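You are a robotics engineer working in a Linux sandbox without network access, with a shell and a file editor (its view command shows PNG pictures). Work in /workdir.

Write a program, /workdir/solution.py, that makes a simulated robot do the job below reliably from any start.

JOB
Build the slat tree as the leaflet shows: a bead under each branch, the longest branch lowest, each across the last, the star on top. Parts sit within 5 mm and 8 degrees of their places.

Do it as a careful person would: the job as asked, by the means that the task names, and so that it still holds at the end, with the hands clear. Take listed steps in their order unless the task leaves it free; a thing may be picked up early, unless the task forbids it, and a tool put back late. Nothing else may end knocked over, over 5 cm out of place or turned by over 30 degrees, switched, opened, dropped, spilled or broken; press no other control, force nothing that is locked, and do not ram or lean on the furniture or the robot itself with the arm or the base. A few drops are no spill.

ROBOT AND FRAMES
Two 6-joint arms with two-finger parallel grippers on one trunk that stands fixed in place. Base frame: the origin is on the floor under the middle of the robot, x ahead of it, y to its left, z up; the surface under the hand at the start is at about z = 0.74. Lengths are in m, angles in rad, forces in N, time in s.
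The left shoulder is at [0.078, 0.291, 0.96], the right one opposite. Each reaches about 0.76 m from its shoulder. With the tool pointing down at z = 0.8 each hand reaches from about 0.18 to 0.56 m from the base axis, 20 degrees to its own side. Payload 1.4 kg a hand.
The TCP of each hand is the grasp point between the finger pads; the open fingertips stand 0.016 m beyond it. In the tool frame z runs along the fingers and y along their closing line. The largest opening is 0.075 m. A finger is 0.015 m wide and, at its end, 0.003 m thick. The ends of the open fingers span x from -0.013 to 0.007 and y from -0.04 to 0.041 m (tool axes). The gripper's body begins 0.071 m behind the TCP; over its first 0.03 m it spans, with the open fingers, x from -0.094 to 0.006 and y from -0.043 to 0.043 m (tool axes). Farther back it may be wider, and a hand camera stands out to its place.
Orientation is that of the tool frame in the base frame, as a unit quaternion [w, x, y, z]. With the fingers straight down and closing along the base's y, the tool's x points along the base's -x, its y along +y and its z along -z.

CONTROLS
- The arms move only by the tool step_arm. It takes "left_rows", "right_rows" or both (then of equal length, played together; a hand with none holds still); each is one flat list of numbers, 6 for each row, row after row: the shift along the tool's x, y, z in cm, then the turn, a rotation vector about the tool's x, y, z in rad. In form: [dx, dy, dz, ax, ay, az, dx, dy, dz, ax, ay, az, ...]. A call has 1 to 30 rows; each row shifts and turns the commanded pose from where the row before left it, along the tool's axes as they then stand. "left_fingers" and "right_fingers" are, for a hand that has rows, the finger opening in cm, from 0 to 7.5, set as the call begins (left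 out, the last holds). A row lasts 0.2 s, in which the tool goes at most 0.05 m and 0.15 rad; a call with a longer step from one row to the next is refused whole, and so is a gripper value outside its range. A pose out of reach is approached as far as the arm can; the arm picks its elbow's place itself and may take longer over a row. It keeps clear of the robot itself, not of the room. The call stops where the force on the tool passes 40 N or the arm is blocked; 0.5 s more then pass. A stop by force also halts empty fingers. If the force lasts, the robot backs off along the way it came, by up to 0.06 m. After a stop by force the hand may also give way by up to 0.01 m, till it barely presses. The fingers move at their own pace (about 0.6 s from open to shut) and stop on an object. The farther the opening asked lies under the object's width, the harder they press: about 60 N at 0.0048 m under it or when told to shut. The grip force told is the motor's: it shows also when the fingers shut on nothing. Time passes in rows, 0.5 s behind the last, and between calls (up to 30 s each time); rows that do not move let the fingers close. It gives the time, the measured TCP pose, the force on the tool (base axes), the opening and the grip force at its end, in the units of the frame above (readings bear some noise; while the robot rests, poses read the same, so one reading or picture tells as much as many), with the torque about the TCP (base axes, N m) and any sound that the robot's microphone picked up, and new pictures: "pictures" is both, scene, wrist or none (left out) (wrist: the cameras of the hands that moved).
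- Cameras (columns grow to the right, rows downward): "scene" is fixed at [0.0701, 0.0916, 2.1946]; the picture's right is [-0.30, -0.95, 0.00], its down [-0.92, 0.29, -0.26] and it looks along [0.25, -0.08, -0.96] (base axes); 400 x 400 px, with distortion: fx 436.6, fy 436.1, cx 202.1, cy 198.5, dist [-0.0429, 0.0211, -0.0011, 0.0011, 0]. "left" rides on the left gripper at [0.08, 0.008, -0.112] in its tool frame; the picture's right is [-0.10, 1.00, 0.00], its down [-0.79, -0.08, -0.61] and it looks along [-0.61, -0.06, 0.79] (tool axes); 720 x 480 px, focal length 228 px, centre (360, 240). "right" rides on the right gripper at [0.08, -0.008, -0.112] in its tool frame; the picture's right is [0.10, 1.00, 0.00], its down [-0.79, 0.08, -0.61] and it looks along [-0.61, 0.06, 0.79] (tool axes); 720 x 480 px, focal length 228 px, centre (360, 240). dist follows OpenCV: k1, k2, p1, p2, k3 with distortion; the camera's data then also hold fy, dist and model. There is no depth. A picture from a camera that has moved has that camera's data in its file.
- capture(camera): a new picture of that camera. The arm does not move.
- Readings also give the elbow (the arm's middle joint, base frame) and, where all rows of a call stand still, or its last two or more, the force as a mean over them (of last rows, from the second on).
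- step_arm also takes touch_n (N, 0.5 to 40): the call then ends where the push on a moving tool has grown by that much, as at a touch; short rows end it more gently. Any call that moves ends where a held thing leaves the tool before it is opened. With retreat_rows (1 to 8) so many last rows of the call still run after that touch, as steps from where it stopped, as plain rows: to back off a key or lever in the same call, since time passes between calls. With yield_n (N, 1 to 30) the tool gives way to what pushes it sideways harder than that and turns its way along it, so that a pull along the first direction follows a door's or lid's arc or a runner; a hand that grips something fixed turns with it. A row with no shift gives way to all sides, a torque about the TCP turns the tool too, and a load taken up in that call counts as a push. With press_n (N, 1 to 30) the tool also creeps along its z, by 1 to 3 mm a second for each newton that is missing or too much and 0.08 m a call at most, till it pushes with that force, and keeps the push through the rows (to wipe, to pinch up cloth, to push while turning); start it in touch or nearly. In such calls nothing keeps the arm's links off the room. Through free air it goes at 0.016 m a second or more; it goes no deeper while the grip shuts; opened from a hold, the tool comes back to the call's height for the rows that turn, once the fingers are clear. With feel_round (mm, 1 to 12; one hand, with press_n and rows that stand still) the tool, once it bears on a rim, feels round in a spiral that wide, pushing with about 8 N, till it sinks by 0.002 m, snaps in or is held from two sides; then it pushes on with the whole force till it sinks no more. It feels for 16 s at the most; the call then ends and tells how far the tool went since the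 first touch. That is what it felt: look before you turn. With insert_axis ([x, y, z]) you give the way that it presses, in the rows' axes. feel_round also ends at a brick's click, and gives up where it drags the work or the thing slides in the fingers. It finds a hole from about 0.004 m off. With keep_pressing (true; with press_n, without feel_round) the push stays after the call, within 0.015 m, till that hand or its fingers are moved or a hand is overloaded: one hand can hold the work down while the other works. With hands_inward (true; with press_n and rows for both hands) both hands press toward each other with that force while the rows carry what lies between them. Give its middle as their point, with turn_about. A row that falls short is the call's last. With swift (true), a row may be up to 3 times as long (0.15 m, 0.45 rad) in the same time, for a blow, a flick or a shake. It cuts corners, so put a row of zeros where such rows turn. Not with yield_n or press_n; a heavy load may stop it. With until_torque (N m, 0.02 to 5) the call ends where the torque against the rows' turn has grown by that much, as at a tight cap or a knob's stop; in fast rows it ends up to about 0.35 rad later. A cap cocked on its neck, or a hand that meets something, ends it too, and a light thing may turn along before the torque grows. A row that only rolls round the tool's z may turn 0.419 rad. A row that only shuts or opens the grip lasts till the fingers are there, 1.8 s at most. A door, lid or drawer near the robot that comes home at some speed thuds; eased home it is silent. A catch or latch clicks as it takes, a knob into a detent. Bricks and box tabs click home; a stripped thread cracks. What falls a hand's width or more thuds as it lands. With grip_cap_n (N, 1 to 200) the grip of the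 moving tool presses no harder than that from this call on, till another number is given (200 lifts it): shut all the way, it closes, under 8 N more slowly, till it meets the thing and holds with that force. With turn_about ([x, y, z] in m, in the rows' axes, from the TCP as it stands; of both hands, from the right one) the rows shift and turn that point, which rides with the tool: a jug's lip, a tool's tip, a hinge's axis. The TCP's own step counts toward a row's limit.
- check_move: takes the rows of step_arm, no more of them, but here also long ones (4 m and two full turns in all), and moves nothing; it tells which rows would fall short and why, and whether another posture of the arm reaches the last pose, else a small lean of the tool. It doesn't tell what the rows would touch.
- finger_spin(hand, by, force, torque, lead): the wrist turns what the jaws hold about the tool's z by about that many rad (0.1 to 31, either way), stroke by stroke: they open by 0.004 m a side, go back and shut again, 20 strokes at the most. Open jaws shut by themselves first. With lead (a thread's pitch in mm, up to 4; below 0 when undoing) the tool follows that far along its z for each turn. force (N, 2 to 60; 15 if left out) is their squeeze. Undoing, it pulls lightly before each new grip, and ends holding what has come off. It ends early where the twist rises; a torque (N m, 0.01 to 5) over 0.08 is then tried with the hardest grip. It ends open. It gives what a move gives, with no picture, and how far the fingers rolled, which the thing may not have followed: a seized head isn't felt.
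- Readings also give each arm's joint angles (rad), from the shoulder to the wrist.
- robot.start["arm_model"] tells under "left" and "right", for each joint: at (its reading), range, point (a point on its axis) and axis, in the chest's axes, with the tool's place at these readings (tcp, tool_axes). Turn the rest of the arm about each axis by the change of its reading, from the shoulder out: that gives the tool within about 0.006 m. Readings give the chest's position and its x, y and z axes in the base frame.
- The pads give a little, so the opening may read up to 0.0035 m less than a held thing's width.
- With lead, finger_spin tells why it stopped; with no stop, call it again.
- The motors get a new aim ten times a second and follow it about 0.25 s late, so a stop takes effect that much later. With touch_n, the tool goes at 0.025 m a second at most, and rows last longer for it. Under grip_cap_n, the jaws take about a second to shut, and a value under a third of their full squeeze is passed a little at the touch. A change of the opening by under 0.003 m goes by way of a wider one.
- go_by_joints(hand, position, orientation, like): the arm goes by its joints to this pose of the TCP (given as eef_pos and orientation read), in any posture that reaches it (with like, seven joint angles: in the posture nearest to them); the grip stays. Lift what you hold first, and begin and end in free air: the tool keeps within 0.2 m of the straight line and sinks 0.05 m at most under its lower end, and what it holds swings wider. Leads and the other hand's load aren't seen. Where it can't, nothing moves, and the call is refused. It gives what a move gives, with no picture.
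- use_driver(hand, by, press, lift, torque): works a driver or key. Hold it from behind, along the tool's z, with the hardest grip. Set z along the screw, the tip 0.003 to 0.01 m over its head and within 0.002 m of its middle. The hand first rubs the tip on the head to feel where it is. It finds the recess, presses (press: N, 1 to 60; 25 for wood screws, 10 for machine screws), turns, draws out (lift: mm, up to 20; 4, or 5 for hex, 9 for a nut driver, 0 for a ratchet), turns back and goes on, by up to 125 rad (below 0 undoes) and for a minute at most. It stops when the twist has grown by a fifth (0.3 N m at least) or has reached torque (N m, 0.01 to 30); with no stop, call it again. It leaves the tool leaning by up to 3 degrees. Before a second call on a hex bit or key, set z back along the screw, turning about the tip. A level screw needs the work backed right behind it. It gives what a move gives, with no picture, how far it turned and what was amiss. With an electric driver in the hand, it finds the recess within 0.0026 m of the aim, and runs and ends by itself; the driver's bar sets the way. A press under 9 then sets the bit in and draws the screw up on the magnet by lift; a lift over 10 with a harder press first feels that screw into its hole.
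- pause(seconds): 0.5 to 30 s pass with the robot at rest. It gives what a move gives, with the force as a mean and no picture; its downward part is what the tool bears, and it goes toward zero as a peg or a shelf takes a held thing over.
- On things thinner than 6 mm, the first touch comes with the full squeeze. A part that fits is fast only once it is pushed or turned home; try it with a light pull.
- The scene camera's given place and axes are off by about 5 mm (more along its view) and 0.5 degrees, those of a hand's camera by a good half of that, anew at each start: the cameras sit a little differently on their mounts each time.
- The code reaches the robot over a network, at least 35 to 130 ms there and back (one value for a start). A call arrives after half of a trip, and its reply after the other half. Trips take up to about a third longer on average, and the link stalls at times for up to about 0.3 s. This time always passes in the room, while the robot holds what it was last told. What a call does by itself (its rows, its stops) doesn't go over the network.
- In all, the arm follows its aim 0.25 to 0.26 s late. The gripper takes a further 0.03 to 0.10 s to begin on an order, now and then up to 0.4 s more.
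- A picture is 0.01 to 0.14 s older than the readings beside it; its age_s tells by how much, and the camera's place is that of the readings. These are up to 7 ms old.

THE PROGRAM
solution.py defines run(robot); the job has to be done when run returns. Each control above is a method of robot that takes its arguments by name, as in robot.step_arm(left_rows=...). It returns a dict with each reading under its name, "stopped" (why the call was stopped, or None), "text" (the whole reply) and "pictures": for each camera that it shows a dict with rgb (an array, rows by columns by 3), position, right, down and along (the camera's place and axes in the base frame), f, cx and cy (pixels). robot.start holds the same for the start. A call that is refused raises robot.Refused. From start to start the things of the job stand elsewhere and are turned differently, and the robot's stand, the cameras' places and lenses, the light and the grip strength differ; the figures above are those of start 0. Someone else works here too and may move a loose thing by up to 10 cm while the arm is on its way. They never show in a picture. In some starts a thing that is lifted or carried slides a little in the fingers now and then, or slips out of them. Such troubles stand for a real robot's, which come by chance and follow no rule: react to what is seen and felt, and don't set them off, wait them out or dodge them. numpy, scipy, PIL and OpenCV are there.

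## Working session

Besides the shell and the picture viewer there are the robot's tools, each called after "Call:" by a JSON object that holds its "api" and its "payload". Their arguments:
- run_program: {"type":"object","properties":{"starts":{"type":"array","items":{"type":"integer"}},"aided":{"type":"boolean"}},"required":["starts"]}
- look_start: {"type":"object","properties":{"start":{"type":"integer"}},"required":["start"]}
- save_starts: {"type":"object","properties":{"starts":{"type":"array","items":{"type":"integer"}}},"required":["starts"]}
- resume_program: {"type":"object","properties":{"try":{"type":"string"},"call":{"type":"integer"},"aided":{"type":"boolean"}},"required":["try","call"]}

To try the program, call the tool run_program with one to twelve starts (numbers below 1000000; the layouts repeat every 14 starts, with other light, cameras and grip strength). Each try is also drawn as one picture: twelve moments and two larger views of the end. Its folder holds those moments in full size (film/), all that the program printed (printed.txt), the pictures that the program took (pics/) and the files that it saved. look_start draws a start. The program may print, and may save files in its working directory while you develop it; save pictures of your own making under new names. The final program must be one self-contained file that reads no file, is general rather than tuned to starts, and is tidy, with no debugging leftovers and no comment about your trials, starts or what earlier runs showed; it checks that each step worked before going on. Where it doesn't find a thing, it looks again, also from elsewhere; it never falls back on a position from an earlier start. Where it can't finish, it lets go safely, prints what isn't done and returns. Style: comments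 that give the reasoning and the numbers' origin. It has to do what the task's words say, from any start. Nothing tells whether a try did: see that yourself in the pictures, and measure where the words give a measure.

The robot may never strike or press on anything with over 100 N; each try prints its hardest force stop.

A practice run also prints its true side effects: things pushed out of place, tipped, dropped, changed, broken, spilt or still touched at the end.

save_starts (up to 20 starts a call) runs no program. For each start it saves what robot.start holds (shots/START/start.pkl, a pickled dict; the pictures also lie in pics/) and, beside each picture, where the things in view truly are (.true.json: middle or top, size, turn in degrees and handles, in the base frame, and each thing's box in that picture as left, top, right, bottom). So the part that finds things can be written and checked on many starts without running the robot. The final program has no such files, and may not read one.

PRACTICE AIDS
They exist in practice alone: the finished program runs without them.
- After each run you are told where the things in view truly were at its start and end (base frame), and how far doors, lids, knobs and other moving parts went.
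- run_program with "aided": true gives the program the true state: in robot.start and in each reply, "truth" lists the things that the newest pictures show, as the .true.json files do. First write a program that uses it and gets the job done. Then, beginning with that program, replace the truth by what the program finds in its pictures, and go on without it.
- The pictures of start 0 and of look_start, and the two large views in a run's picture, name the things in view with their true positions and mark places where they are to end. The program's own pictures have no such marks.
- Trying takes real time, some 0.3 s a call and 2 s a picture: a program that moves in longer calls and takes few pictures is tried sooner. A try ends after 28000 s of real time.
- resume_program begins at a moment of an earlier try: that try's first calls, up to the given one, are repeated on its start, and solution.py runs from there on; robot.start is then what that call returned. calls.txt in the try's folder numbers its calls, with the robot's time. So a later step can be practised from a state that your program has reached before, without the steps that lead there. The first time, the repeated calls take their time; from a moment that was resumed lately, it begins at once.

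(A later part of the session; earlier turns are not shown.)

Call:
{"api": "run_program", "payload": {"starts": [40,41,44,45,47,49], "aided": true}}

```text
start 40: the program ran to its end; ended at 806 s after 421 calls; force stops 0; side effects: none; picture: runs/026_start40/film.png
truly, at the start (base frame, m): log slice stand middle [0.548, 0.033, 0.758], turned -61.0 degrees; square tree trunk middle [0.517, -0.315, 0.749], turned -83.0 degrees; tree bead middle [0.605, -0.376, 0.752], turned 1.0 degrees; tree branch middle [0.495, 0.285, 0.75], turned -90.0 degrees; tree bead middle [0.478, -0.178, 0.748], turned -127.0 degrees; tree branch middle [0.607, 0.325, 0.75], turned -90.0 degrees; tree bead middle [0.391, -0.392, 0.752], turned 174.0 degrees; tree branch middle [0.375, 0.268, 0.75], turned -94.0 degrees; tree bead middle [0.387, -0.103, 0.748], turned 92.0 degrees; tree branch middle [0.388, 0.118, 0.746], turned 157.0 degrees; tree bead middle [0.496, -0.09, 0.748], turned -27.0 degrees; tree branch middle [0.432, 0.008, 0.746], turned -86.0 degrees; tree bead middle [0.387, -0.18, 0.748], turned 28.0 degrees; tree branch middle [0.379, 0.486, 0.746], turned 144.0 degrees; tree bead middle [0.669, -0.101, 0.748], turned 13.0 degrees; tree branch middle [0.551, 0.22, 0.75], turned 169.0 degrees
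truly, at the end (base frame, m): log slice stand middle [0.555, 0.04, 0.758], turned -60.0 degrees; square tree trunk middle [0.555, 0.04, 0.866], turned -60.0 degrees; tree bead middle [0.605, -0.376, 0.752], turned 1.0 degrees; tree branch middle [0.555, 0.04, 0.798], turned -60.0 degrees; tree bead middle [0.555, 0.04, 0.867], turned -98.0 degrees; tree branch middle [0.555, 0.04, 0.826], turned -150.0 degrees; tree bead middle [0.391, -0.392, 0.752], turned 174.0 degrees; tree branch middle [0.555, 0.04, 0.853], turned -60.0 degrees; tree bead middle [0.555, 0.04, 0.812], turned 96.0 degrees; tree branch middle [0.555, 0.041, 0.881], turned -149.0 degrees; tree bead middle [0.555, 0.04, 0.784], turned -65.0 degrees; tree branch middle [0.432, 0.008, 0.746], turned -86.0 degrees; tree bead middle [0.555, 0.04, 0.839], turned 48.0 degrees; tree branch middle [0.379, 0.486, 0.746], turned 144.0 degrees; tree bead middle [0.669, -0.101, 0.748], turned 13.0 degrees; tree branch middle [0.551, 0.22, 0.75], turned 169.0 degrees
Trying again: the trunk did not go on
Trying again: the 158 mm branch is no longer where it was
Giving up: RuntimeError('short')
Not mounted: bead, 92 mm branch, bead, 70 mm branch, bead, 48 mm branch, star

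start 41: the program ran to its end; ended at 692 s after 348 calls; force stops 0; side effects: none; picture: runs/026_start41/film.png
truly, at the start (base frame, m): log slice stand middle [0.464, 0.013, 0.758], turned -90.0 degrees; square tree trunk middle [0.445, -0.15, 0.749], turned -90.0 degrees; tree bead middle [0.557, -0.352, 0.752], turned 67.0 degrees; tree branch middle [0.405, 0.418, 0.75], turned 96.0 degrees; tree bead middle [0.333, 0.003, 0.748], turned 17.0 degrees; tree branch middle [0.551, 0.442, 0.75], turned -90.0 degrees; tree bead middle [0.282, 0.013, 0.748], turned -101.0 degrees; tree branch middle [0.328, 0.35, 0.75], turned -90.0 degrees; tree bead middle [0.619, 0.022, 0.748], turned -50.0 degrees; tree branch middle [0.359, 0.12, 0.746], turned -2.0 degrees; tree bead middle [0.397, -0.347, 0.752], turned 44.0 degrees; tree branch middle [0.607, 0.104, 0.746], turned 160.0 degrees; tree bead middle [0.397, -0.435, 0.748], turned -127.0 degrees; tree branch middle [0.391, 0.559, 0.746], turned -154.0 degrees; tree bead middle [0.541, -0.247, 0.752], turned 125.0 degrees; tree branch middle [0.741, 0.381, 0.746], turned 21.0 degrees
truly, at the end (base frame, m): log slice stand middle [0.464, 0.014, 0.758], turned -90.0 degrees; square tree trunk middle [0.463, 0.014, 0.867], turned -91.0 degrees; tree bead middle [0.557, -0.352, 0.752], turned 67.0 degrees; tree branch middle [0.464, 0.014, 0.798], turned 0.0 degrees; tree bead middle [0.464, 0.014, 0.784], turned -87.0 degrees; tree branch middle [0.464, 0.014, 0.826], turned 88.0 degrees; tree bead middle [0.282, 0.013, 0.748], turned -101.0 degrees; tree branch middle [0.464, 0.014, 0.853], turned 179.0 degrees; tree bead middle [0.619, 0.022, 0.748], turned -50.0 degrees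; tree branch middle [0.463, 0.014, 0.881], turned -91.0 degrees; tree bead middle [0.463, 0.014, 0.867], turned 141.0 degrees; tree branch middle [0.607, 0.104, 0.746], turned 160.0 degrees; tree bead middle [0.464, 0.014, 0.839], turned -93.0 degrees; tree bead middle [0.464, 0.014, 0.812], turned -173.0 degrees; tree branch middle [0.741, 0.381, 0.746], turned 21.0 degrees; tree top star middle [0.733, -0.217, 0.771], turned 77.0 degrees
Trying again: the bead is no longer where it was
Giving up: RuntimeError('short')
Not mounted: bead, 92 mm branch, bead, 70 mm branch, bead, 48 mm branch, star

start 44: the program ran to its end; ended at 801 s after 382 calls; force stops 0; side effects: none; picture: runs/026_start44/film.png
truly, at the start (base frame, m): log slice stand middle [0.432, -0.081, 0.758], turned -90.0 degrees; square tree trunk middle [0.345, -0.3, 0.749], turned -90.0 degrees; tree bead middle [0.241, -0.133, 0.748], turned -87.0 degrees; tree branch middle [0.274, 0.243, 0.75], turned 105.0 degrees; tree bead middle [0.339, -0.486, 0.752], turned 179.0 degrees; tree branch middle [0.457, 0.275, 0.75], turned -90.0 degrees; tree bead middle [0.191, -0.148, 0.748], turned 115.0 degrees; tree branch middle [0.176, 0.201, 0.746], turned -91.0 degrees; tree branch middle [0.401, 0.295, 0.75], turned -90.0 degrees; tree branch middle [0.428, 0.15, 0.75], turned 5.0 degrees; tree bead middle [0.227, -0.218, 0.748], turned 61.0 degrees; tree branch middle [0.223, 0.414, 0.746], turned -145.0 degrees; tree bead middle [0.299, -0.367, 0.752], turned -1.0 degrees; tree branch middle [0.262, 0.019, 0.746], turned -134.0 degrees; tree top star middle [0.608, -0.356, 0.771], turned 38.0 degrees; tree branch tray middle [0.345, 0.235, 0.747], turned -90.0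 degrees
truly, at the end (base frame, m): log slice stand middle [0.434, -0.081, 0.758], turned -90.0 degrees; square tree trunk middle [0.434, -0.081, 0.866], turned -89.0 degrees; tree bead middle [0.434, -0.081, 0.784], turned 177.0 degrees; tree branch middle [0.434, -0.081, 0.798], turned 0.0 degrees; tree bead middle [0.434, -0.081, 0.812], turned 156.0 degrees; tree branch middle [0.434, -0.081, 0.826], turned -90.0 degrees; tree bead middle [0.191, -0.148, 0.748], turned 115.0 degrees; tree branch middle [0.434, -0.081, 0.853], turned -179.0 degrees; tree bead middle [0.434, -0.081, 0.867], turned 61.0 degrees; tree branch middle [0.434, -0.081, 0.881], turned -89.0 degrees; tree branch middle [0.428, 0.15, 0.75], turned 5.0 degrees; tree bead middle [0.227, -0.218, 0.748], turned 61.0 degrees; tree branch middle [0.223, 0.414, 0.746], turned -145.0 degrees; tree bead middle [0.434, -0.081, 0.839], turned 85.0 degrees; tree branch middle [0.232, 0.069, 0.746], turned -101.0 degrees; tree top star middle [0.608, -0.356, 0.771], turned 38.0 degrees
Giving up: RuntimeError('short')
Not mounted: bead, 92 mm branch, bead, 70 mm branch, bead, 48 mm branch, star

start 45: the program ran to its end; ended at 667 s after 339 calls; force stops 0; side effects: none; picture: runs/026_start45/film.png
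truly, at the start (base frame, m): log slice stand middle [0.396, 0.017, 0.758], turned 97.0 degrees; square tree trunk middle [0.493, -0.316, 0.749], turned -86.0 degrees; tree bead middle [0.511, 0.019, 0.748], turned -87.0 degrees; tree branch middle [0.433, 0.302, 0.75], turned -85.0 degrees; tree bead middle [0.553, -0.189, 0.748], turned 58.0 degrees; tree branch middle [0.541, 0.351, 0.75], turned -85.0 degrees; tree bead middle [0.332, -0.149, 0.748], turned -31.0 degrees; tree branch middle [0.281, 0.035, 0.746], turned -85.0 degrees; tree bead middle [0.306, -0.092, 0.748], turned 21.0 degrees; tree branch middle [0.483, 0.366, 0.75], turned -85.0 degrees; tree bead middle [0.551, -0.112, 0.748], turned 139.0 degrees; tree branch middle [0.543, 0.226, 0.75], turned -152.0 degrees; tree bead middle [0.429, -0.099, 0.748], turned 151.0 degrees; tree branch middle [0.351, 0.4, 0.75], turned -158.0 degrees; tree bead middle [0.264, -0.286, 0.748], turned 47.0 degrees; tree branch middle [0.758, 0.25, 0.746], turned 5.0 degrees
truly, at the end (base frame, m): log slice stand middle [0.397, 0.017, 0.758], turned 97.0 degrees; square tree trunk middle [0.396, 0.018, 0.867], turned -83.0 degrees; tree bead middle [0.396, 0.017, 0.784], turned -139.0 degrees; tree branch middle [0.396, 0.018, 0.798], turned -83.0 degrees; tree bead middle [0.396, 0.018, 0.812], turned 100.0 degrees; tree branch middle [0.396, 0.018, 0.826], turned -173.0 degrees; tree bead middle [0.332, -0.149, 0.748], turned -31.0 degrees; tree branch middle [0.396, 0.018, 0.853], turned -83.0 degrees; tree bead middle [0.306, -0.092, 0.748], turned 21.0 degrees; tree branch middle [0.396, 0.018, 0.881], turned -173.0 degrees; tree bead middle [0.396, 0.018, 0.839], turned 148.0 degrees; tree branch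 middle [0.543, 0.226, 0.75], turned -152.0 degrees; tree bead middle [0.397, 0.018, 0.867], turned 145.0 degrees; tree branch middle [0.351, 0.4, 0.75], turned -158.0 degrees; tree bead middle [0.264, -0.286, 0.748], turned 47.0 degrees; tree branch middle [0.758, 0.25, 0.746], turned 5.0 degrees
Trying again: the bead is no longer where it was
Giving up: RuntimeError('short')
Not mounted: bead, 92 mm branch, bead, 70 mm branch, bead, 48 mm branch, star

start 47: the program ran to its end; ended at 843 s after 422 calls; force stops 0; side effects: none; picture: runs/026_start47/film.png
truly, at the start (base frame, m): log slice stand middle [0.41, 0.001, 0.758], turned -7.0 degrees; square tree trunk middle [0.494, -0.148, 0.749], turned -90.0 degrees; tree bead middle [0.685, 0.133, 0.748], turned -42.0 degrees; tree branch middle [0.488, 0.354, 0.75], turned -93.0 degrees; tree bead middle [0.686, -0.335, 0.748], turned 131.0 degrees; tree branch middle [0.748, 0.389, 0.746], turned -67.0 degrees; tree bead middle [0.418, -0.319, 0.752], turned 104.0 degrees; tree branch middle [0.395, 0.366, 0.75], turned -146.0 degrees; tree bead middle [0.69, -0.009, 0.748], turned -66.0 degrees; tree branch middle [0.608, 0.361, 0.75], turned -78.0 degrees; tree bead middle [0.627, -0.24, 0.752], turned 131.0 degrees; tree branch middle [0.619, 0.07, 0.746], turned -173.0 degrees; tree bead middle [0.559, -0.29, 0.752], turned -29.0 degrees; tree branch middle [0.424, 0.56, 0.746], turned 126.0 degrees; tree bead middle [0.606, 0.004, 0.748], turned 51.0 degrees; tree branch middle [0.338, 0.155, 0.746], turned 66.0 degrees
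truly, at the end (base frame, m): log slice stand middle [0.41, 0.001, 0.758], turned -7.0 degrees; square tree trunk middle [0.41, 0.001, 0.866], turned 83.0 degrees; tree bead middle [0.412, 0.046, 0.784], turned -95.0 degrees; tree branch middle [0.41, 0.001, 0.798], turned 173.0 degrees; tree bead middle [0.686, -0.335, 0.748], turned 131.0 degrees; tree branch middle [0.41, 0.001, 0.826], turned -97.0 degrees; tree bead middle [0.41, 0.001, 0.839], turned 95.0 degrees; tree branch middle [0.41, 0.001, 0.853], turned 173.0 degrees; tree bead middle [0.69, -0.009, 0.748], turned -66.0 degrees; tree branch middle [0.41, 0.001, 0.881], turned -97.0 degrees; tree bead middle [0.41, 0.001, 0.867], turned 177.0 degrees; tree branch middle [0.619, 0.07, 0.746], turned -173.0 degrees; tree bead middle [0.41, 0.001, 0.812], turned 59.0 degrees; tree branch middle [0.424, 0.56, 0.746], turned 126.0 degrees; tree bead middle [0.41, 0.001, 0.784], turned 88.0 degrees; tree branch middle [0.338, 0.155, 0.746], turned 66.0 degrees
Trying again: no hand gets at the 158 mm branch
Giving up: RuntimeError('short')
Not mounted: bead, 92 mm branch, bead, 70 mm branch, bead, 48 mm branch, star

start 49: the program ran to its end; ended at 668 s after 335 calls; force stops 0; side effects: none; picture: runs/026_start49/film.png
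truly, at the start (base frame, m): log slice stand middle [0.355, 0.065, 0.758], turned 12.0 degrees; square tree trunk middle [0.445, -0.25, 0.749], turned -90.0 degrees; tree bead middle [0.691, -0.275, 0.748], turned -174.0 degrees; tree branch middle [0.397, 0.246, 0.75], turned 47.0 degrees; tree bead middle [0.301, -0.546, 0.748], turned 84.0 degrees; tree branch middle [0.555, 0.259, 0.75], turned 84.0 degrees; tree bead middle [0.405, -0.132, 0.748], turned 177.0 degrees; tree branch middle [0.536, 0.075, 0.746], turned -110.0 degrees; tree bead middle [0.597, -0.09, 0.748], turned 176.0 degrees; tree branch middle [0.497, 0.364, 0.75], turned -92.0 degrees; tree bead middle [0.269, -0.425, 0.748], turned 156.0 degrees; tree branch middle [0.493, 0.232, 0.75], turned -92.0 degrees; tree bead middle [0.266, -0.335, 0.748], turned 35.0 degrees; tree branch middle [0.369, 0.372, 0.75], turned -25.0 degrees; tree bead middle [0.322, -0.115, 0.748], turned 166.0 degrees; tree branch middle [0.75, 0.253, 0.746], turned 26.0 degrees
truly, at the end (base frame, m): log slice stand middle [0.355, 0.065, 0.758], turned 12.0 degrees; square tree trunk middle [0.355, 0.065, 0.866], turned 12.0 degrees; tree bead middle [0.355, 0.065, 0.839], turned -104.0 degrees; tree branch middle [0.355, 0.065, 0.798], turned -78.0 degrees; tree bead middle [0.355, 0.066, 0.867], turned -85.0 degrees; tree branch middle [0.355, 0.065, 0.826], turned 12.0 degrees; tree bead middle [0.464, -0.183, 0.748], turned 177.0 degrees; tree branch middle [0.355, 0.066, 0.853], turned -78.0 degrees; tree bead middle [0.355, 0.066, 0.812], turned -125.0 degrees; tree branch middle [0.355, 0.066, 0.881], turned -168.0 degrees; tree bead middle [0.269, -0.425, 0.748], turned 156.0 degrees; tree branch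 middle [0.493, 0.232, 0.75], turned -92.0 degrees; tree bead middle [0.266, -0.335, 0.748], turned 35.0 degrees; tree branch middle [0.37, 0.373, 0.75], turned -25.0 degrees; tree bead middle [0.354, 0.065, 0.784], turned 65.0 degrees; tree branch middle [0.75, 0.253, 0.746], turned 26.0 degrees
Trying again: the bead is no longer where it was
Giving up: RuntimeError('short')
Not mounted: bead, 92 mm branch, bead, 70 mm branch, bead, 48 mm branch, star
```

```bash
cd /workdir; ls; wc -l src/*; cat build.sh
```

```text
__pycache__
build.sh
cmp.py
col.py
dev
m_scene.png
mm.py
mont.py
pics
pnp0.py
runs
shots
solution.py
src
src_017
src_020
src_022
src_023
src_024
src_025
start0
sum.py
v1.png
v2.png
   137 src/a_geom.py
   128 src/b_parts.py
   246 src/c_arm.py
   353 src/d_see.py
   212 src/e_scene.py
   275 src/f_move.py
   359 src/g_plan.py
   424 src/h_build.py
  2134 total
#!/bin/bash
# build.sh [dev files...]: src + dev extras -> solution.py
cd /workdir; cat src/*.py "$@" > solution.py; python3 -m py_compile solution.py
```

```bash
cd /workdir; cat src/h_build.py
```

```text
# ---------------------------------------------------------------- building

ENTRY = 0.012  # three times the trunk's taper: by then a part is on, or plainly held up
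LIGHT_GRIP = 4  # N: ten times the weight of a part
LOWEST = 0.15  # under the trunk's tip: farther down, 1 mm of the hand's miss would tilt the top by over 3 mm
MAX_STEPS, MAX_MISHAPS = 120, 20
# Where to look for a thing that is missing: beside the robot's shelf first, which the survey sees worst.
LOOKOUTS = [(x, side * y) for x in (0.17, 0.45, 0.68) for y in (0.52, 0.3, 0.08) for side in (-1, 1)]


class Builder(Rig):
    def __init__(self, robot):
        super().__init__(robot)
        self.tree = []  # the stand and what is mounted on it, from below
        self.cleared = []  # parts that were taken out of another's way
        self.outlooks = []  # places from which things were inspected

    def seat(self):
        """Where the next part of the leaflet goes."""
        shape, stand = KIT[len(self.tree)], self.tree[0]
        if shape is TRUNK:
            return Seat(stand, shape, (STAND_HEIGHT + TRUNK_LENGTH) / 2 - STAND_DEPTH, STAND_DEPTH, [0])
        trunk, stack = self.tree[1], self.tree[2:]
        foot = STAND_DEPTH - TRUNK_LENGTH / 2 + sum(part.shape.height for part in stack)
        turns = [yaw_of(part.guess) for part in stack if part.shape is not BEAD]
        if shape is BEAD:
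            turns = [0]
        elif shape is STAR:  # the leaflet shows it in line with the longest branch
            turns = turns[:1]
        else:
            turns = [turns[-1] + math.pi / 2] if turns else [0, math.pi / 2]
        return Seat(trunk, shape, foot + shape.height / 2, TRUNK_LENGTH / 2 - foot, turns)

    # Looking

    def inspect(self, arm, points, distance, slope, *left_out):
        """A view of these points, as a list (empty where this arm has none): from a new place, with little hidden."""
        def drawback(tool):
            shown = unhidden((tool @ arm.mount)[:3, 3], circle(0.12, 0) + points.mean(0), hand_pieces(tool, arm.widest(), False))
            return sum(norm(tool[:3, 3] - place) < 0.05 for place in self.outlooks) - shown.mean()

        hiders = [piece for thing in self.scene.things if thing not in left_out for piece in thing.pieces()]
        tools = islice(self.viewpoints(arm, points, hiders, self.room(), distance, slope), 20)
        for tool in sorted(tools, key=drawback)[:4:3]:
            self.outlooks.append(tool[:3, 3])
            with suppress(Mishap):
                self.arrive(arm, [tool], arm.widest())
                return self.look(arm)
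        return []

    def nearest_arms(self, xy):
        return sorted(self.arms, key=lambda arm: (bool(arm.held), norm(arm.foot[:2] - xy)))

    def looks_at(self, points, distance, slope, *left_out):
        """Views of these points, as they are asked for: from where both hands are, then from nearer by each."""
        yield self.look(*sorted(self.arms, key=lambda arm: norm(arm.tool[:3, 3] - points.mean(0))))
        for arm in self.nearest_arms(points.mean(0)[:2]):
            yield self.inspect(arm, points, distance, slope, *left_out)

    def search(self, count, places=()):
        """Look till so many parts are known: from both sides at the likely places, then all over the table."""
        looks = [(arm, xy) for xy in places for arm in self.nearest_arms(xy)]
        for arm, xy in looks + [(self.nearest_arms(xy)[0], xy) for xy in LOOKOUTS]:
            if len(self.scene.parts) < min(count, len(KIT)):
                spot = circle(0.02, TABLE_Z + 0.02, 6) + [*xy, 0]
                for view in self.inspect(arm, spot, 0.28, 55 * DEG, *self.scene.parts):
                    self.scene.notice(view, self.tree)
                    SHOW('search', [view], [], [])

    def lose(self, part, xy):
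        self.scene.parts.remove(part)
        self.scene.lost_at.append(xy)

    def see_stand(self):
        """The stand's turn shows only in its small hole, to some 2.5 degrees in a near view; the middle one of three counts."""
        for stand in self.tree:
            hole, turns = apply(stand.T, STAND.rims[1][0]), []
            for _ in range(3):
                views = first(self.inspect(arm, hole, 0.15, 65 * DEG, stand) for arm in self.nearest_arms(stand.xy))
                self.scene.best_turn(stand, views or [])
                turns.append(np.exp(4j * yaw_of(self.scene.lay(stand).T)))  # a quarter turn makes no difference
                SHOW('stand', views, [stand], []) if views else 0
            middle = min(turns, key=lambda turn: abs(np.subtract(turns, turn)).sum())
            stand.expect(pose(rot_z(np.angle(middle) / 4), stand.T[:3, 3]))

    def see_loose(self, arm, part):
        """Measure a part anew, right before the hand goes down to it."""
        view = self.look(arm)[0]
        marks = match([view], [part], self.scene.things, [part.loosen(0.003, 0.05, 0.0005)], (8, 4, 2, 2))
        SHOW('before', [view], [part], marks)
        self.scene.lay(part)
        if not borne_out(marks, part):
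            self.lose(part, part.xy)
            raise Mishap(f"the {part.shape.name} is no longer where it was")

    def see_held(self, arm, *watchers):
        """Measure how a part sits in the fingers; tells whether it is seen there."""
        def attempt(bonus, guess, shift, turn, reaches):
            marks = match(views, [part], self.tree, views[1:] + [part.pinch(guess, shift, turn)], reaches)
            return agreement(marks, part)[0] + bonus, part.local

        views, part = self.look(arm, *watchers), arm.held
        if not arm.holds():
            arm.held = None
            self.lose(part, arm.tool[:2, 3])
            raise Mishap(f"the {part.shape.name} has slipped out")
        # Most likely it sits as it was taken. A thing of its colour behind it can spoil a fifth
        # of its outline, so a slide is believed only where it fits better by that much.
        before = part.local
        results = [attempt(0.2, arm.taken.local, 0.002, 0.03, (4, 3, 2, 2))]
        for x, z, turn in sorted(product((0, -0.007, 0.007), (0, -0.007, 0.007), (0, -0.3, 0.3)), key=np.count_nonzero):
            slid = pose(rot_y(turn), PAD + [x, 0, z]) @ pose(p=-PAD) @ before
            results.append(attempt(-0.05 * np.count_nonzero([x, z, turn]), slid, 0.004, 0.1, (10, 6, 3, 2, 2)))
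            score, local = max(results, key=lambda result: result[0])
            if score > 0.8:  # no false fit shows that much
                break
        seen, tilt = score > 0.6, 0.02 if part.shape is BEAD else 0.05  # a bead's outline tells little about its tilt
        part.pinch(local if seen else before, 0.003, tilt)
        SHOW('held', views, [part], [])
        LOG('in hand', len(results), results[0][0] - 0.2, score, (local - arm.taken.local)[:3, 3] * 1e3, rotvec(local[:3, :3] @ arm.taken.local[:3, :3].T) / DEG)
        return seen

    def fit_tree(self, views, *more):
        """Measure the tree, which wobbles and slides a little at each touch, as the first view sees it."""
        stand, *others = parts = [*self.tree, *more]
        free = views[1:] + [self.scene.lay(stand).loosen(0.004, 0.02, 0.0007, 0.003), *others]
        marks = match(views, parts, self.scene.things, free, (8, 4, 2, 2))
        SHOW('tree', views, self.tree[:2] + list(more), marks) if views else 0
        return marks

    def find_tree(self):
        """Look for a tree that is not where it was; tells whether it is found."""
        stand, before = self.tree[0], self.tree[0].T
        for views in self.looks_at(circle(0.05, TABLE_Z + 0.08, 6) + [*stand.xy, 0], 0.32, 45 * DEG, *self.tree):
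            if views:
                stand.expect(seek_tree(views, self.tree))
                marks = self.fit_tree(views)
                if agreement(marks, self.tree[:2][-1])[0] > 0.45:
                    return True
                stand.expect(before)
        return False

    def see_top(self):
        """Whether the part that was mounted last is seen on its seat."""
        part = self.tree[-1]
        for views in self.looks_at(apply(part.T, part.shape.corners), 0.25, 20 * DEG, *self.tree):
            if borne_out(self.fit_tree(views), part) and norm((part.local - part.guess)[:3, 3]) < 0.005:
                return True
            part.expect(part.guess, part.spread)
        return False

    # Handling

    def take(self, plan):
        _, part, grip, _ = plan
        arm, opening = grip.arm, grip.opening(part.T, self.room(part))
        self.arrive(arm, grip.approach(part.T), opening)
        self.see_loose(arm, part)
        high, over, tool = grip.approach(part.T)
        try:
            self.glide(arm, over, tool)
            self.settle(arm, tool)
            self.grip(arm, SHUT)
            LOG('width', arm.now.opening, grip.width)
            if not -0.006 < arm.now.opening - grip.width < 0.001:  # the pads give by up to 3.5 mm
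                raise arm.mishap(tool, f"missed the {part.shape.name}")
            part.lay_at.append(part.T)
            arm.held, arm.taken, arm.tries, arm.drift = part, grip.closed(part.T), 0, np.zeros(3)
            part.expect(arm.taken.local).parent = Estimate().expect(arm.tool)
            self.glide(arm, over, high)
        except Mishap:  # also what does not come up freely is let go
            self.lose(part, part.xy)
            self.release(arm, opening)
            self.glide(arm, over, high)
            raise

    def put(self, plan):
        _, part, grip, goal = plan
        arm, opening = grip.arm, grip.opening(goal, self.room())
        high, over, tool = grip.approach(goal)
        hang = lowest(part.shape.pieces(goal)) - lowest(part.shape.pieces(tool @ part.local))
        self.arrive(arm, [raised(high, max(hang, 0)), over, tool])
        as_planned = self.see_held(arm) and abs(apply(part.local - grip.local, part.shape.corners)).max() < 0.006
        try:
            if not as_planned:  # held lightly, it gives way in the fingers if it touches down early
                self.grip(arm, SHUT, LIGHT_GRIP)
            self.glide(arm, over, tool)
            self.settle(arm, tool)
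            self.release(arm, opening)
            part.parent = None
            self.scene.lay(part.expect(arm.tool @ grip.local))
        finally:
            if not as_planned:
                self.lose(part, part.xy)
                self.release(arm, opening)
            self.glide(arm, over, high)

    def push(self, plan):
        """Drag or swing a part with the shut fingertips; where it has got to is looked for afterward."""
        _, part, tip, way = plan
        arm, last = tip.arm, (way[-1] - way[-2])[:3, 3]
        self.arrive(arm, [perch(tip.tool(T)) for T in way], SHUT)
        self.see_loose(arm, part)
        # Aimed 2.5 mm too low, the tip presses with some 4 N. Its play in a hole and the arm's give take 6 mm of the way.
        way = [part.T, *way[1:], shifted(way[-1], 0.006 * last / norm(last))]
        hover, tools = raised(tip.tool(part.T), HOVER), [raised(tip.tool(T), part.T[2, 3] - T[2, 3] - 0.0025) for T in way]
        self.lose(part, way[-1][:2, 3])
        try:
            self.glide(arm, hover)
            self.settle(arm, hover)
            self.glide(arm, tools[0], pace=0.1)
            LOG('tip down', (arm.tool - tools[0])[:3, 3] * 1e3, arm.now.force)
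            self.glide(arm, *tools[1:], pace=0.12)
            LOG('pulled', (arm.tool - tools[-1])[:3, 3] * 1e3, arm.now.force, 'goal', way[-2][:3, 3] * 1e3, yaw_of(way[-2]) / DEG)
        finally:
            self.glide(arm, raised(arm.tool, HOVER), perch(arm.tool))

    def watch(self, plan, seat, drop):
        """Post the other hand's camera where it sees part and trunk meet, across the carrying hand's view."""
        _, part, grip, local = plan
        arm, watcher = grip.arm, self.other(grip.arm)
        way = [grip.tool(seat.pose(local, above)) for above in (seat.slide + HOVER, seat.slide + ARRIVAL, (seat.slide + drop) / 2, drop)]
        swept = [piece for tool in way + [backed(way[-1], RETREAT)] for piece in arm.pieces(arm.motors_for(tool)[0])]
        mouth = seat.pose(local, seat.slide - part.shape.height / 2)[:3, 3]
        points = mouth + np.outer(np.linspace(0, 0.06, 7) if part.shape is TRUNK else np.linspace(-0.008, 0.006, 7), UP)
        hiders = hand_pieces(way[0], grip.width) + [piece for f in self.scene.fixtures for piece in f.pieces()]
        room = Room([t for t in self.scene.things if t is not part], swept + arm.pieces())
        for tool in self.viewpoints(watcher, points, hiders, room, 0.22, 25 * DEG):
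            if abs(tool[:3, 1] @ way[0][:3, 1]) < 0.8:
                return self.travel(watcher, tool, OPEN)
        LOG('NO WATCH')
        return self.rest(watcher)

    def measure(self, plan, seat, above):
        """How far the held part's lower end is off its way, so far above the seat: shift, and turn in rad."""
        _, part, grip, local = plan
        arms = grip.arm, self.other(grip.arm)
        for again in (False, True):
            if again and not self.see_held(*arms):
                raise Mishap(f"the {part.shape.name} can't be seen in the fingers")
            marks = self.fit_tree(self.look(*arms), part)
            if agreement(marks, part)[0] > 0.5:
                break
        if above > seat.slide and max(agreement(marks, p)[0] for p in (seat.base, self.tree[-1])) < 0.3:
            self.find_tree()
            raise Mishap(f"the {seat.base.shape.name} is no longer where it was")
        grip.local, goal = part.local, seat.pose(local, above)
        low = -np.sign(goal[2, 2]) * part.shape.height / 2 * UP
        shift, turn = apply(part.T, low) - apply(goal, low), rotvec(part.T[:3, :3] @ goal[:3, :3].T)
        LOG('off', above - seat.slide, shift * 1e3, turn / DEG, grip.arm.now.force)
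        return shift, norm(turn[:2] if part.shape is BEAD else turn)

    def enter(self, plan, seat):
        """Line the part up by both cameras and feed its first bit; tells whether it went on."""
        _, part, grip, local = plan
        # The taper takes up 2.8 mm. Friction leaves a random 1 to 2 mm of each correction, so
        # the demand is eased from one correction to the next.
        for within in np.linspace(0.0012, 0.0024, 7):
            self.glide(grip.arm, grip.tool(seat.pose(local, seat.slide + HOVER)))
            shift, turn = self.measure(plan, seat, seat.slide + HOVER)
            if norm(seat.base.T[:2, 2]) > 3.5 * DEG:  # twice what its play allows: something pushes the trunk
                return False
            if norm(shift[:2]) < within and turn < 2 * DEG:
                break
            self.correct(grip.arm, shift)
        # In the same posture friction leads the hand astray the same way, so an earlier miss is made up for.
        self.glide(grip.arm, shifted(grip.tool(seat.pose(local, seat.slide - ENTRY)), -grip.arm.drift), pace=0.08)
        shift, turn = self.measure(plan, seat, seat.slide - ENTRY)
        grip.arm.drift = np.clip(grip.arm.drift + shift * [1, 1, 0], -0.003, 0.003)
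        return norm(shift[:2]) < 0.006 and shift[2] < 0.75 * ENTRY and turn < 8 * DEG

    def lower(self, plan, seat, drop):
        """Bring a part that has entered to where it is let go, 30 mm at a time, unless it binds.

        Its play lets the trunk's top lean by 7 mm, and the stack keeps any lean with which it
        is laid. So the part goes down the plumb line, and the trunk's lean tells the hand's miss.
        """
        _, part, grip, local = plan
        arm, start = grip.arm, seat.slide - ENTRY
        if part.shape is BEAD:  # held lightly, it follows the trunk instead of binding on it
            self.grip(arm, SHUT, LIGHT_GRIP)
        end = -0.004 if part.shape in (TRUNK, STAR) else max(drop, seat.slide - LOWEST)  # these are pressed home with some 5 N
        top = shifted(grip.tool(seat.pose(local, start)), -seat.lean(local, start))
        for above in np.linspace(start, end, 2 + int(abs(start - end) / 0.03))[1:]:
            tool = raised(top, above - start)
            self.glide(arm, tool, pace=0.2)
            if arm.tool[2, 3] > tool[2, 3] + 0.008:
                break
            self.fit_tree(self.look(arm, self.other(arm)), part)
            LOG('down', above, (arm.tool - tool)[:3, 3] * 1e3, arm.now.force, 'miss', seat.lean(local, above)[:2] * 1e3, 'lean', seat.base.T[:2, 2] * 237)
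            self.correct(arm, 1.6 * seat.lean(local, above))

    def mount(self, plan, seat):
        _, part, grip, local = plan
        arm, drop = grip.arm, seat.recall(seat.drop, grip, local)
        arm.tries += 1
        self.watch(plan, seat, drop)
        self.travel(arm, grip.tool(seat.pose(local, seat.slide + ARRIVAL)))
        self.measure(plan, seat, seat.slide + ARRIVAL)
        entered = False
        try:
            if self.enter(plan, seat):
                entered = part.shape is not TRUNK  # that stands only once it is home
                self.lower(plan, seat, drop)
                entered = entered or self.measure(plan, seat, 0)[0][2] < 0.005
        except Mishap as mishap:
            print(f"{part.shape.name}: {mishap}")
        if arm.holds() and not entered:
            self.glide(arm, raised(arm.tool, HOVER + 0.003), grip.tool(seat.pose(local, seat.slide + ARRIVAL)), pace=0.1)
            raise Mishap(f"the {part.shape.name} did not go on")
        self.release(arm, grip.width + RELEASE)
        self.tree.append(seat.fill(part, local))
        self.glide(arm, backed(arm.tool, RETREAT))
        # What was seen to be on the trunk can't have left it, so it is enough that the tree still stands.
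        if not (self.see_top() or (entered and self.find_tree())):
            self.lose(self.tree.pop(), seat.base.xy)
            raise Mishap(f"the {part.shape.name} is not on its seat")
        LOG('STANDS', len(self.tree), self.tree[1].T[:2, 2] * 237)

    # The job

    def step(self):
        """Do the next thing that the leaflet's next part needs."""
        for arm in self.arms:
            if arm.held:
                return self.deliver(arm, self.seat())
        places, self.scene.lost_at = self.scene.lost_at, []
        self.search(len(self.scene.parts) + len(places), places)
        seat = self.seat()
        parts = sorted((p for p in self.scene.all(seat.shape) if p not in self.tree), key=lambda p: norm(p.xy - seat.base.xy))
        if not parts:
            self.scene.lost_at.append(seat.base.xy)
            raise Mishap(f"no {seat.shape.name} is to be seen")
        plan = cheapest(plan_mount(self, p, p.T, seat) for p in parts) or first(plan_shift(self, p, p.T, seat) for p in parts)
        if plan:
            LOG('take', plan.part.shape.name, plan.grip.arm.name, lean_of(plan.grip.tool(plan.part.T)) / DEG, plan.cost)
            return self.take(plan)
        plan = first(planner(self, p) for planner in (plan_topple, plan_drag, plan_turn) for p in parts)
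        if plan:
            LOG('push', plan.part.shape.name, plan.grip.arm.name)
            return self.push(plan)
        plan = first(plan_shift(self, p, p.T, None) for p in self.neighbours(parts[0]))
        self.lose(parts[0], parts[0].xy)
        if not plan:
            raise Mishap(f"no hand gets at the {seat.shape.name}")
        LOG('clear', plan.part.shape.name)
        self.cleared.append(plan.part)
        return self.take(plan)

    def neighbours(self, part):
        """The loose parts that may hem this one in and have not been put aside yet, nearest first."""
        near = [p for p in self.scene.parts if p not in [part, *self.tree, *self.cleared] and norm(p.xy - part.xy) < 0.25]
        return sorted(near, key=lambda p: norm(p.xy - part.xy))

    def deliver(self, arm, seat):
        """Mount what a hand holds, or put it down: for a better grip, or because its turn has not come."""
        part, seen = arm.held, self.see_held(arm)
        grip, due = arm.taken.slid(part.local), part.shape is seat.shape
        if part.shape is TRUNK and arm.tries:
            self.see_stand()
        plan = due and seen and arm.tries < 4 and plan_mount(self, part, part.T, seat, grip)
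        if plan:
            LOG('mount', part.shape.name, plan.cost)
            return self.mount(plan, seat)
        plan = plan_put(self, arm, seat if due else None)
        if not plan:
            raise Mishap(f"there is no place to put the {part.shape.name} down")
        LOG('put', part.shape.name, plan.cost)
        return self.put(plan)

    def build(self):
        self.survey()
        self.search(len(KIT))
        self.tree, mishaps = self.scene.all(STAND), 0
        self.see_stand()
        for _ in range(MAX_STEPS):
            if 0 < len(self.tree) < len(KIT) and mishaps < MAX_MISHAPS:
                try:
                    self.step()
                except (Mishap, self.robot.Refused) as mishap:
                    print(f"Trying again: {mishap}")
                    LOG('MISHAP', mishap)
                    mishaps += 1

    def let_go(self, arm):
        """Put down what a hand still holds: at a free place or, failing that, as low as it gets under its rest."""
        def free(tool):
            pieces = arm.pieces(arm.motors_for(tool)[0])
            return strain(arm, tool) < math.inf and lowest(pieces) > TABLE_Z + TRAY_FLOOR and room.clear(pieces, 0.002)

        room = self.room()
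        for _ in range(3):
            plan = arm.holds() and plan_put(self, arm)
            if plan:
                with suppress(Mishap):
                    self.put(plan)
        if arm.holds():
            with suppress(Mishap):
                self.rest(arm)
            with suppress(Mishap):
                self.glide(arm, arm.tool, *takewhile(free, between(arm.tool, raised(arm.tool, -0.4), 0.004)))
            self.release(arm, arm.taken.width + RELEASE)
        arm.held = None

    def finish(self):
        """Take both hands clear, empty."""
        for arm in sorted(self.arms, key=lambda arm: not arm.held):
            try:
                self.let_go(arm)
                self.rest(arm)
            except (Mishap, self.robot.Refused) as mishap:
                print(f"The {arm.name} arm stays where it is: {mishap}")


def run(robot):
    builder = Builder(robot)
    try:
        builder.build()
    except Exception as error:  # whatever it is, the hands still have to let go and get clear
        print(f"Giving up: {error!r}")
        LOG(__import__('traceback').format_exc())
    builder.finish()
    left = [shape.name for shape in KIT[len(builder.tree):]]
    print("Not mounted: " + ", ".join(left) if left else "The tree is built.")
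```

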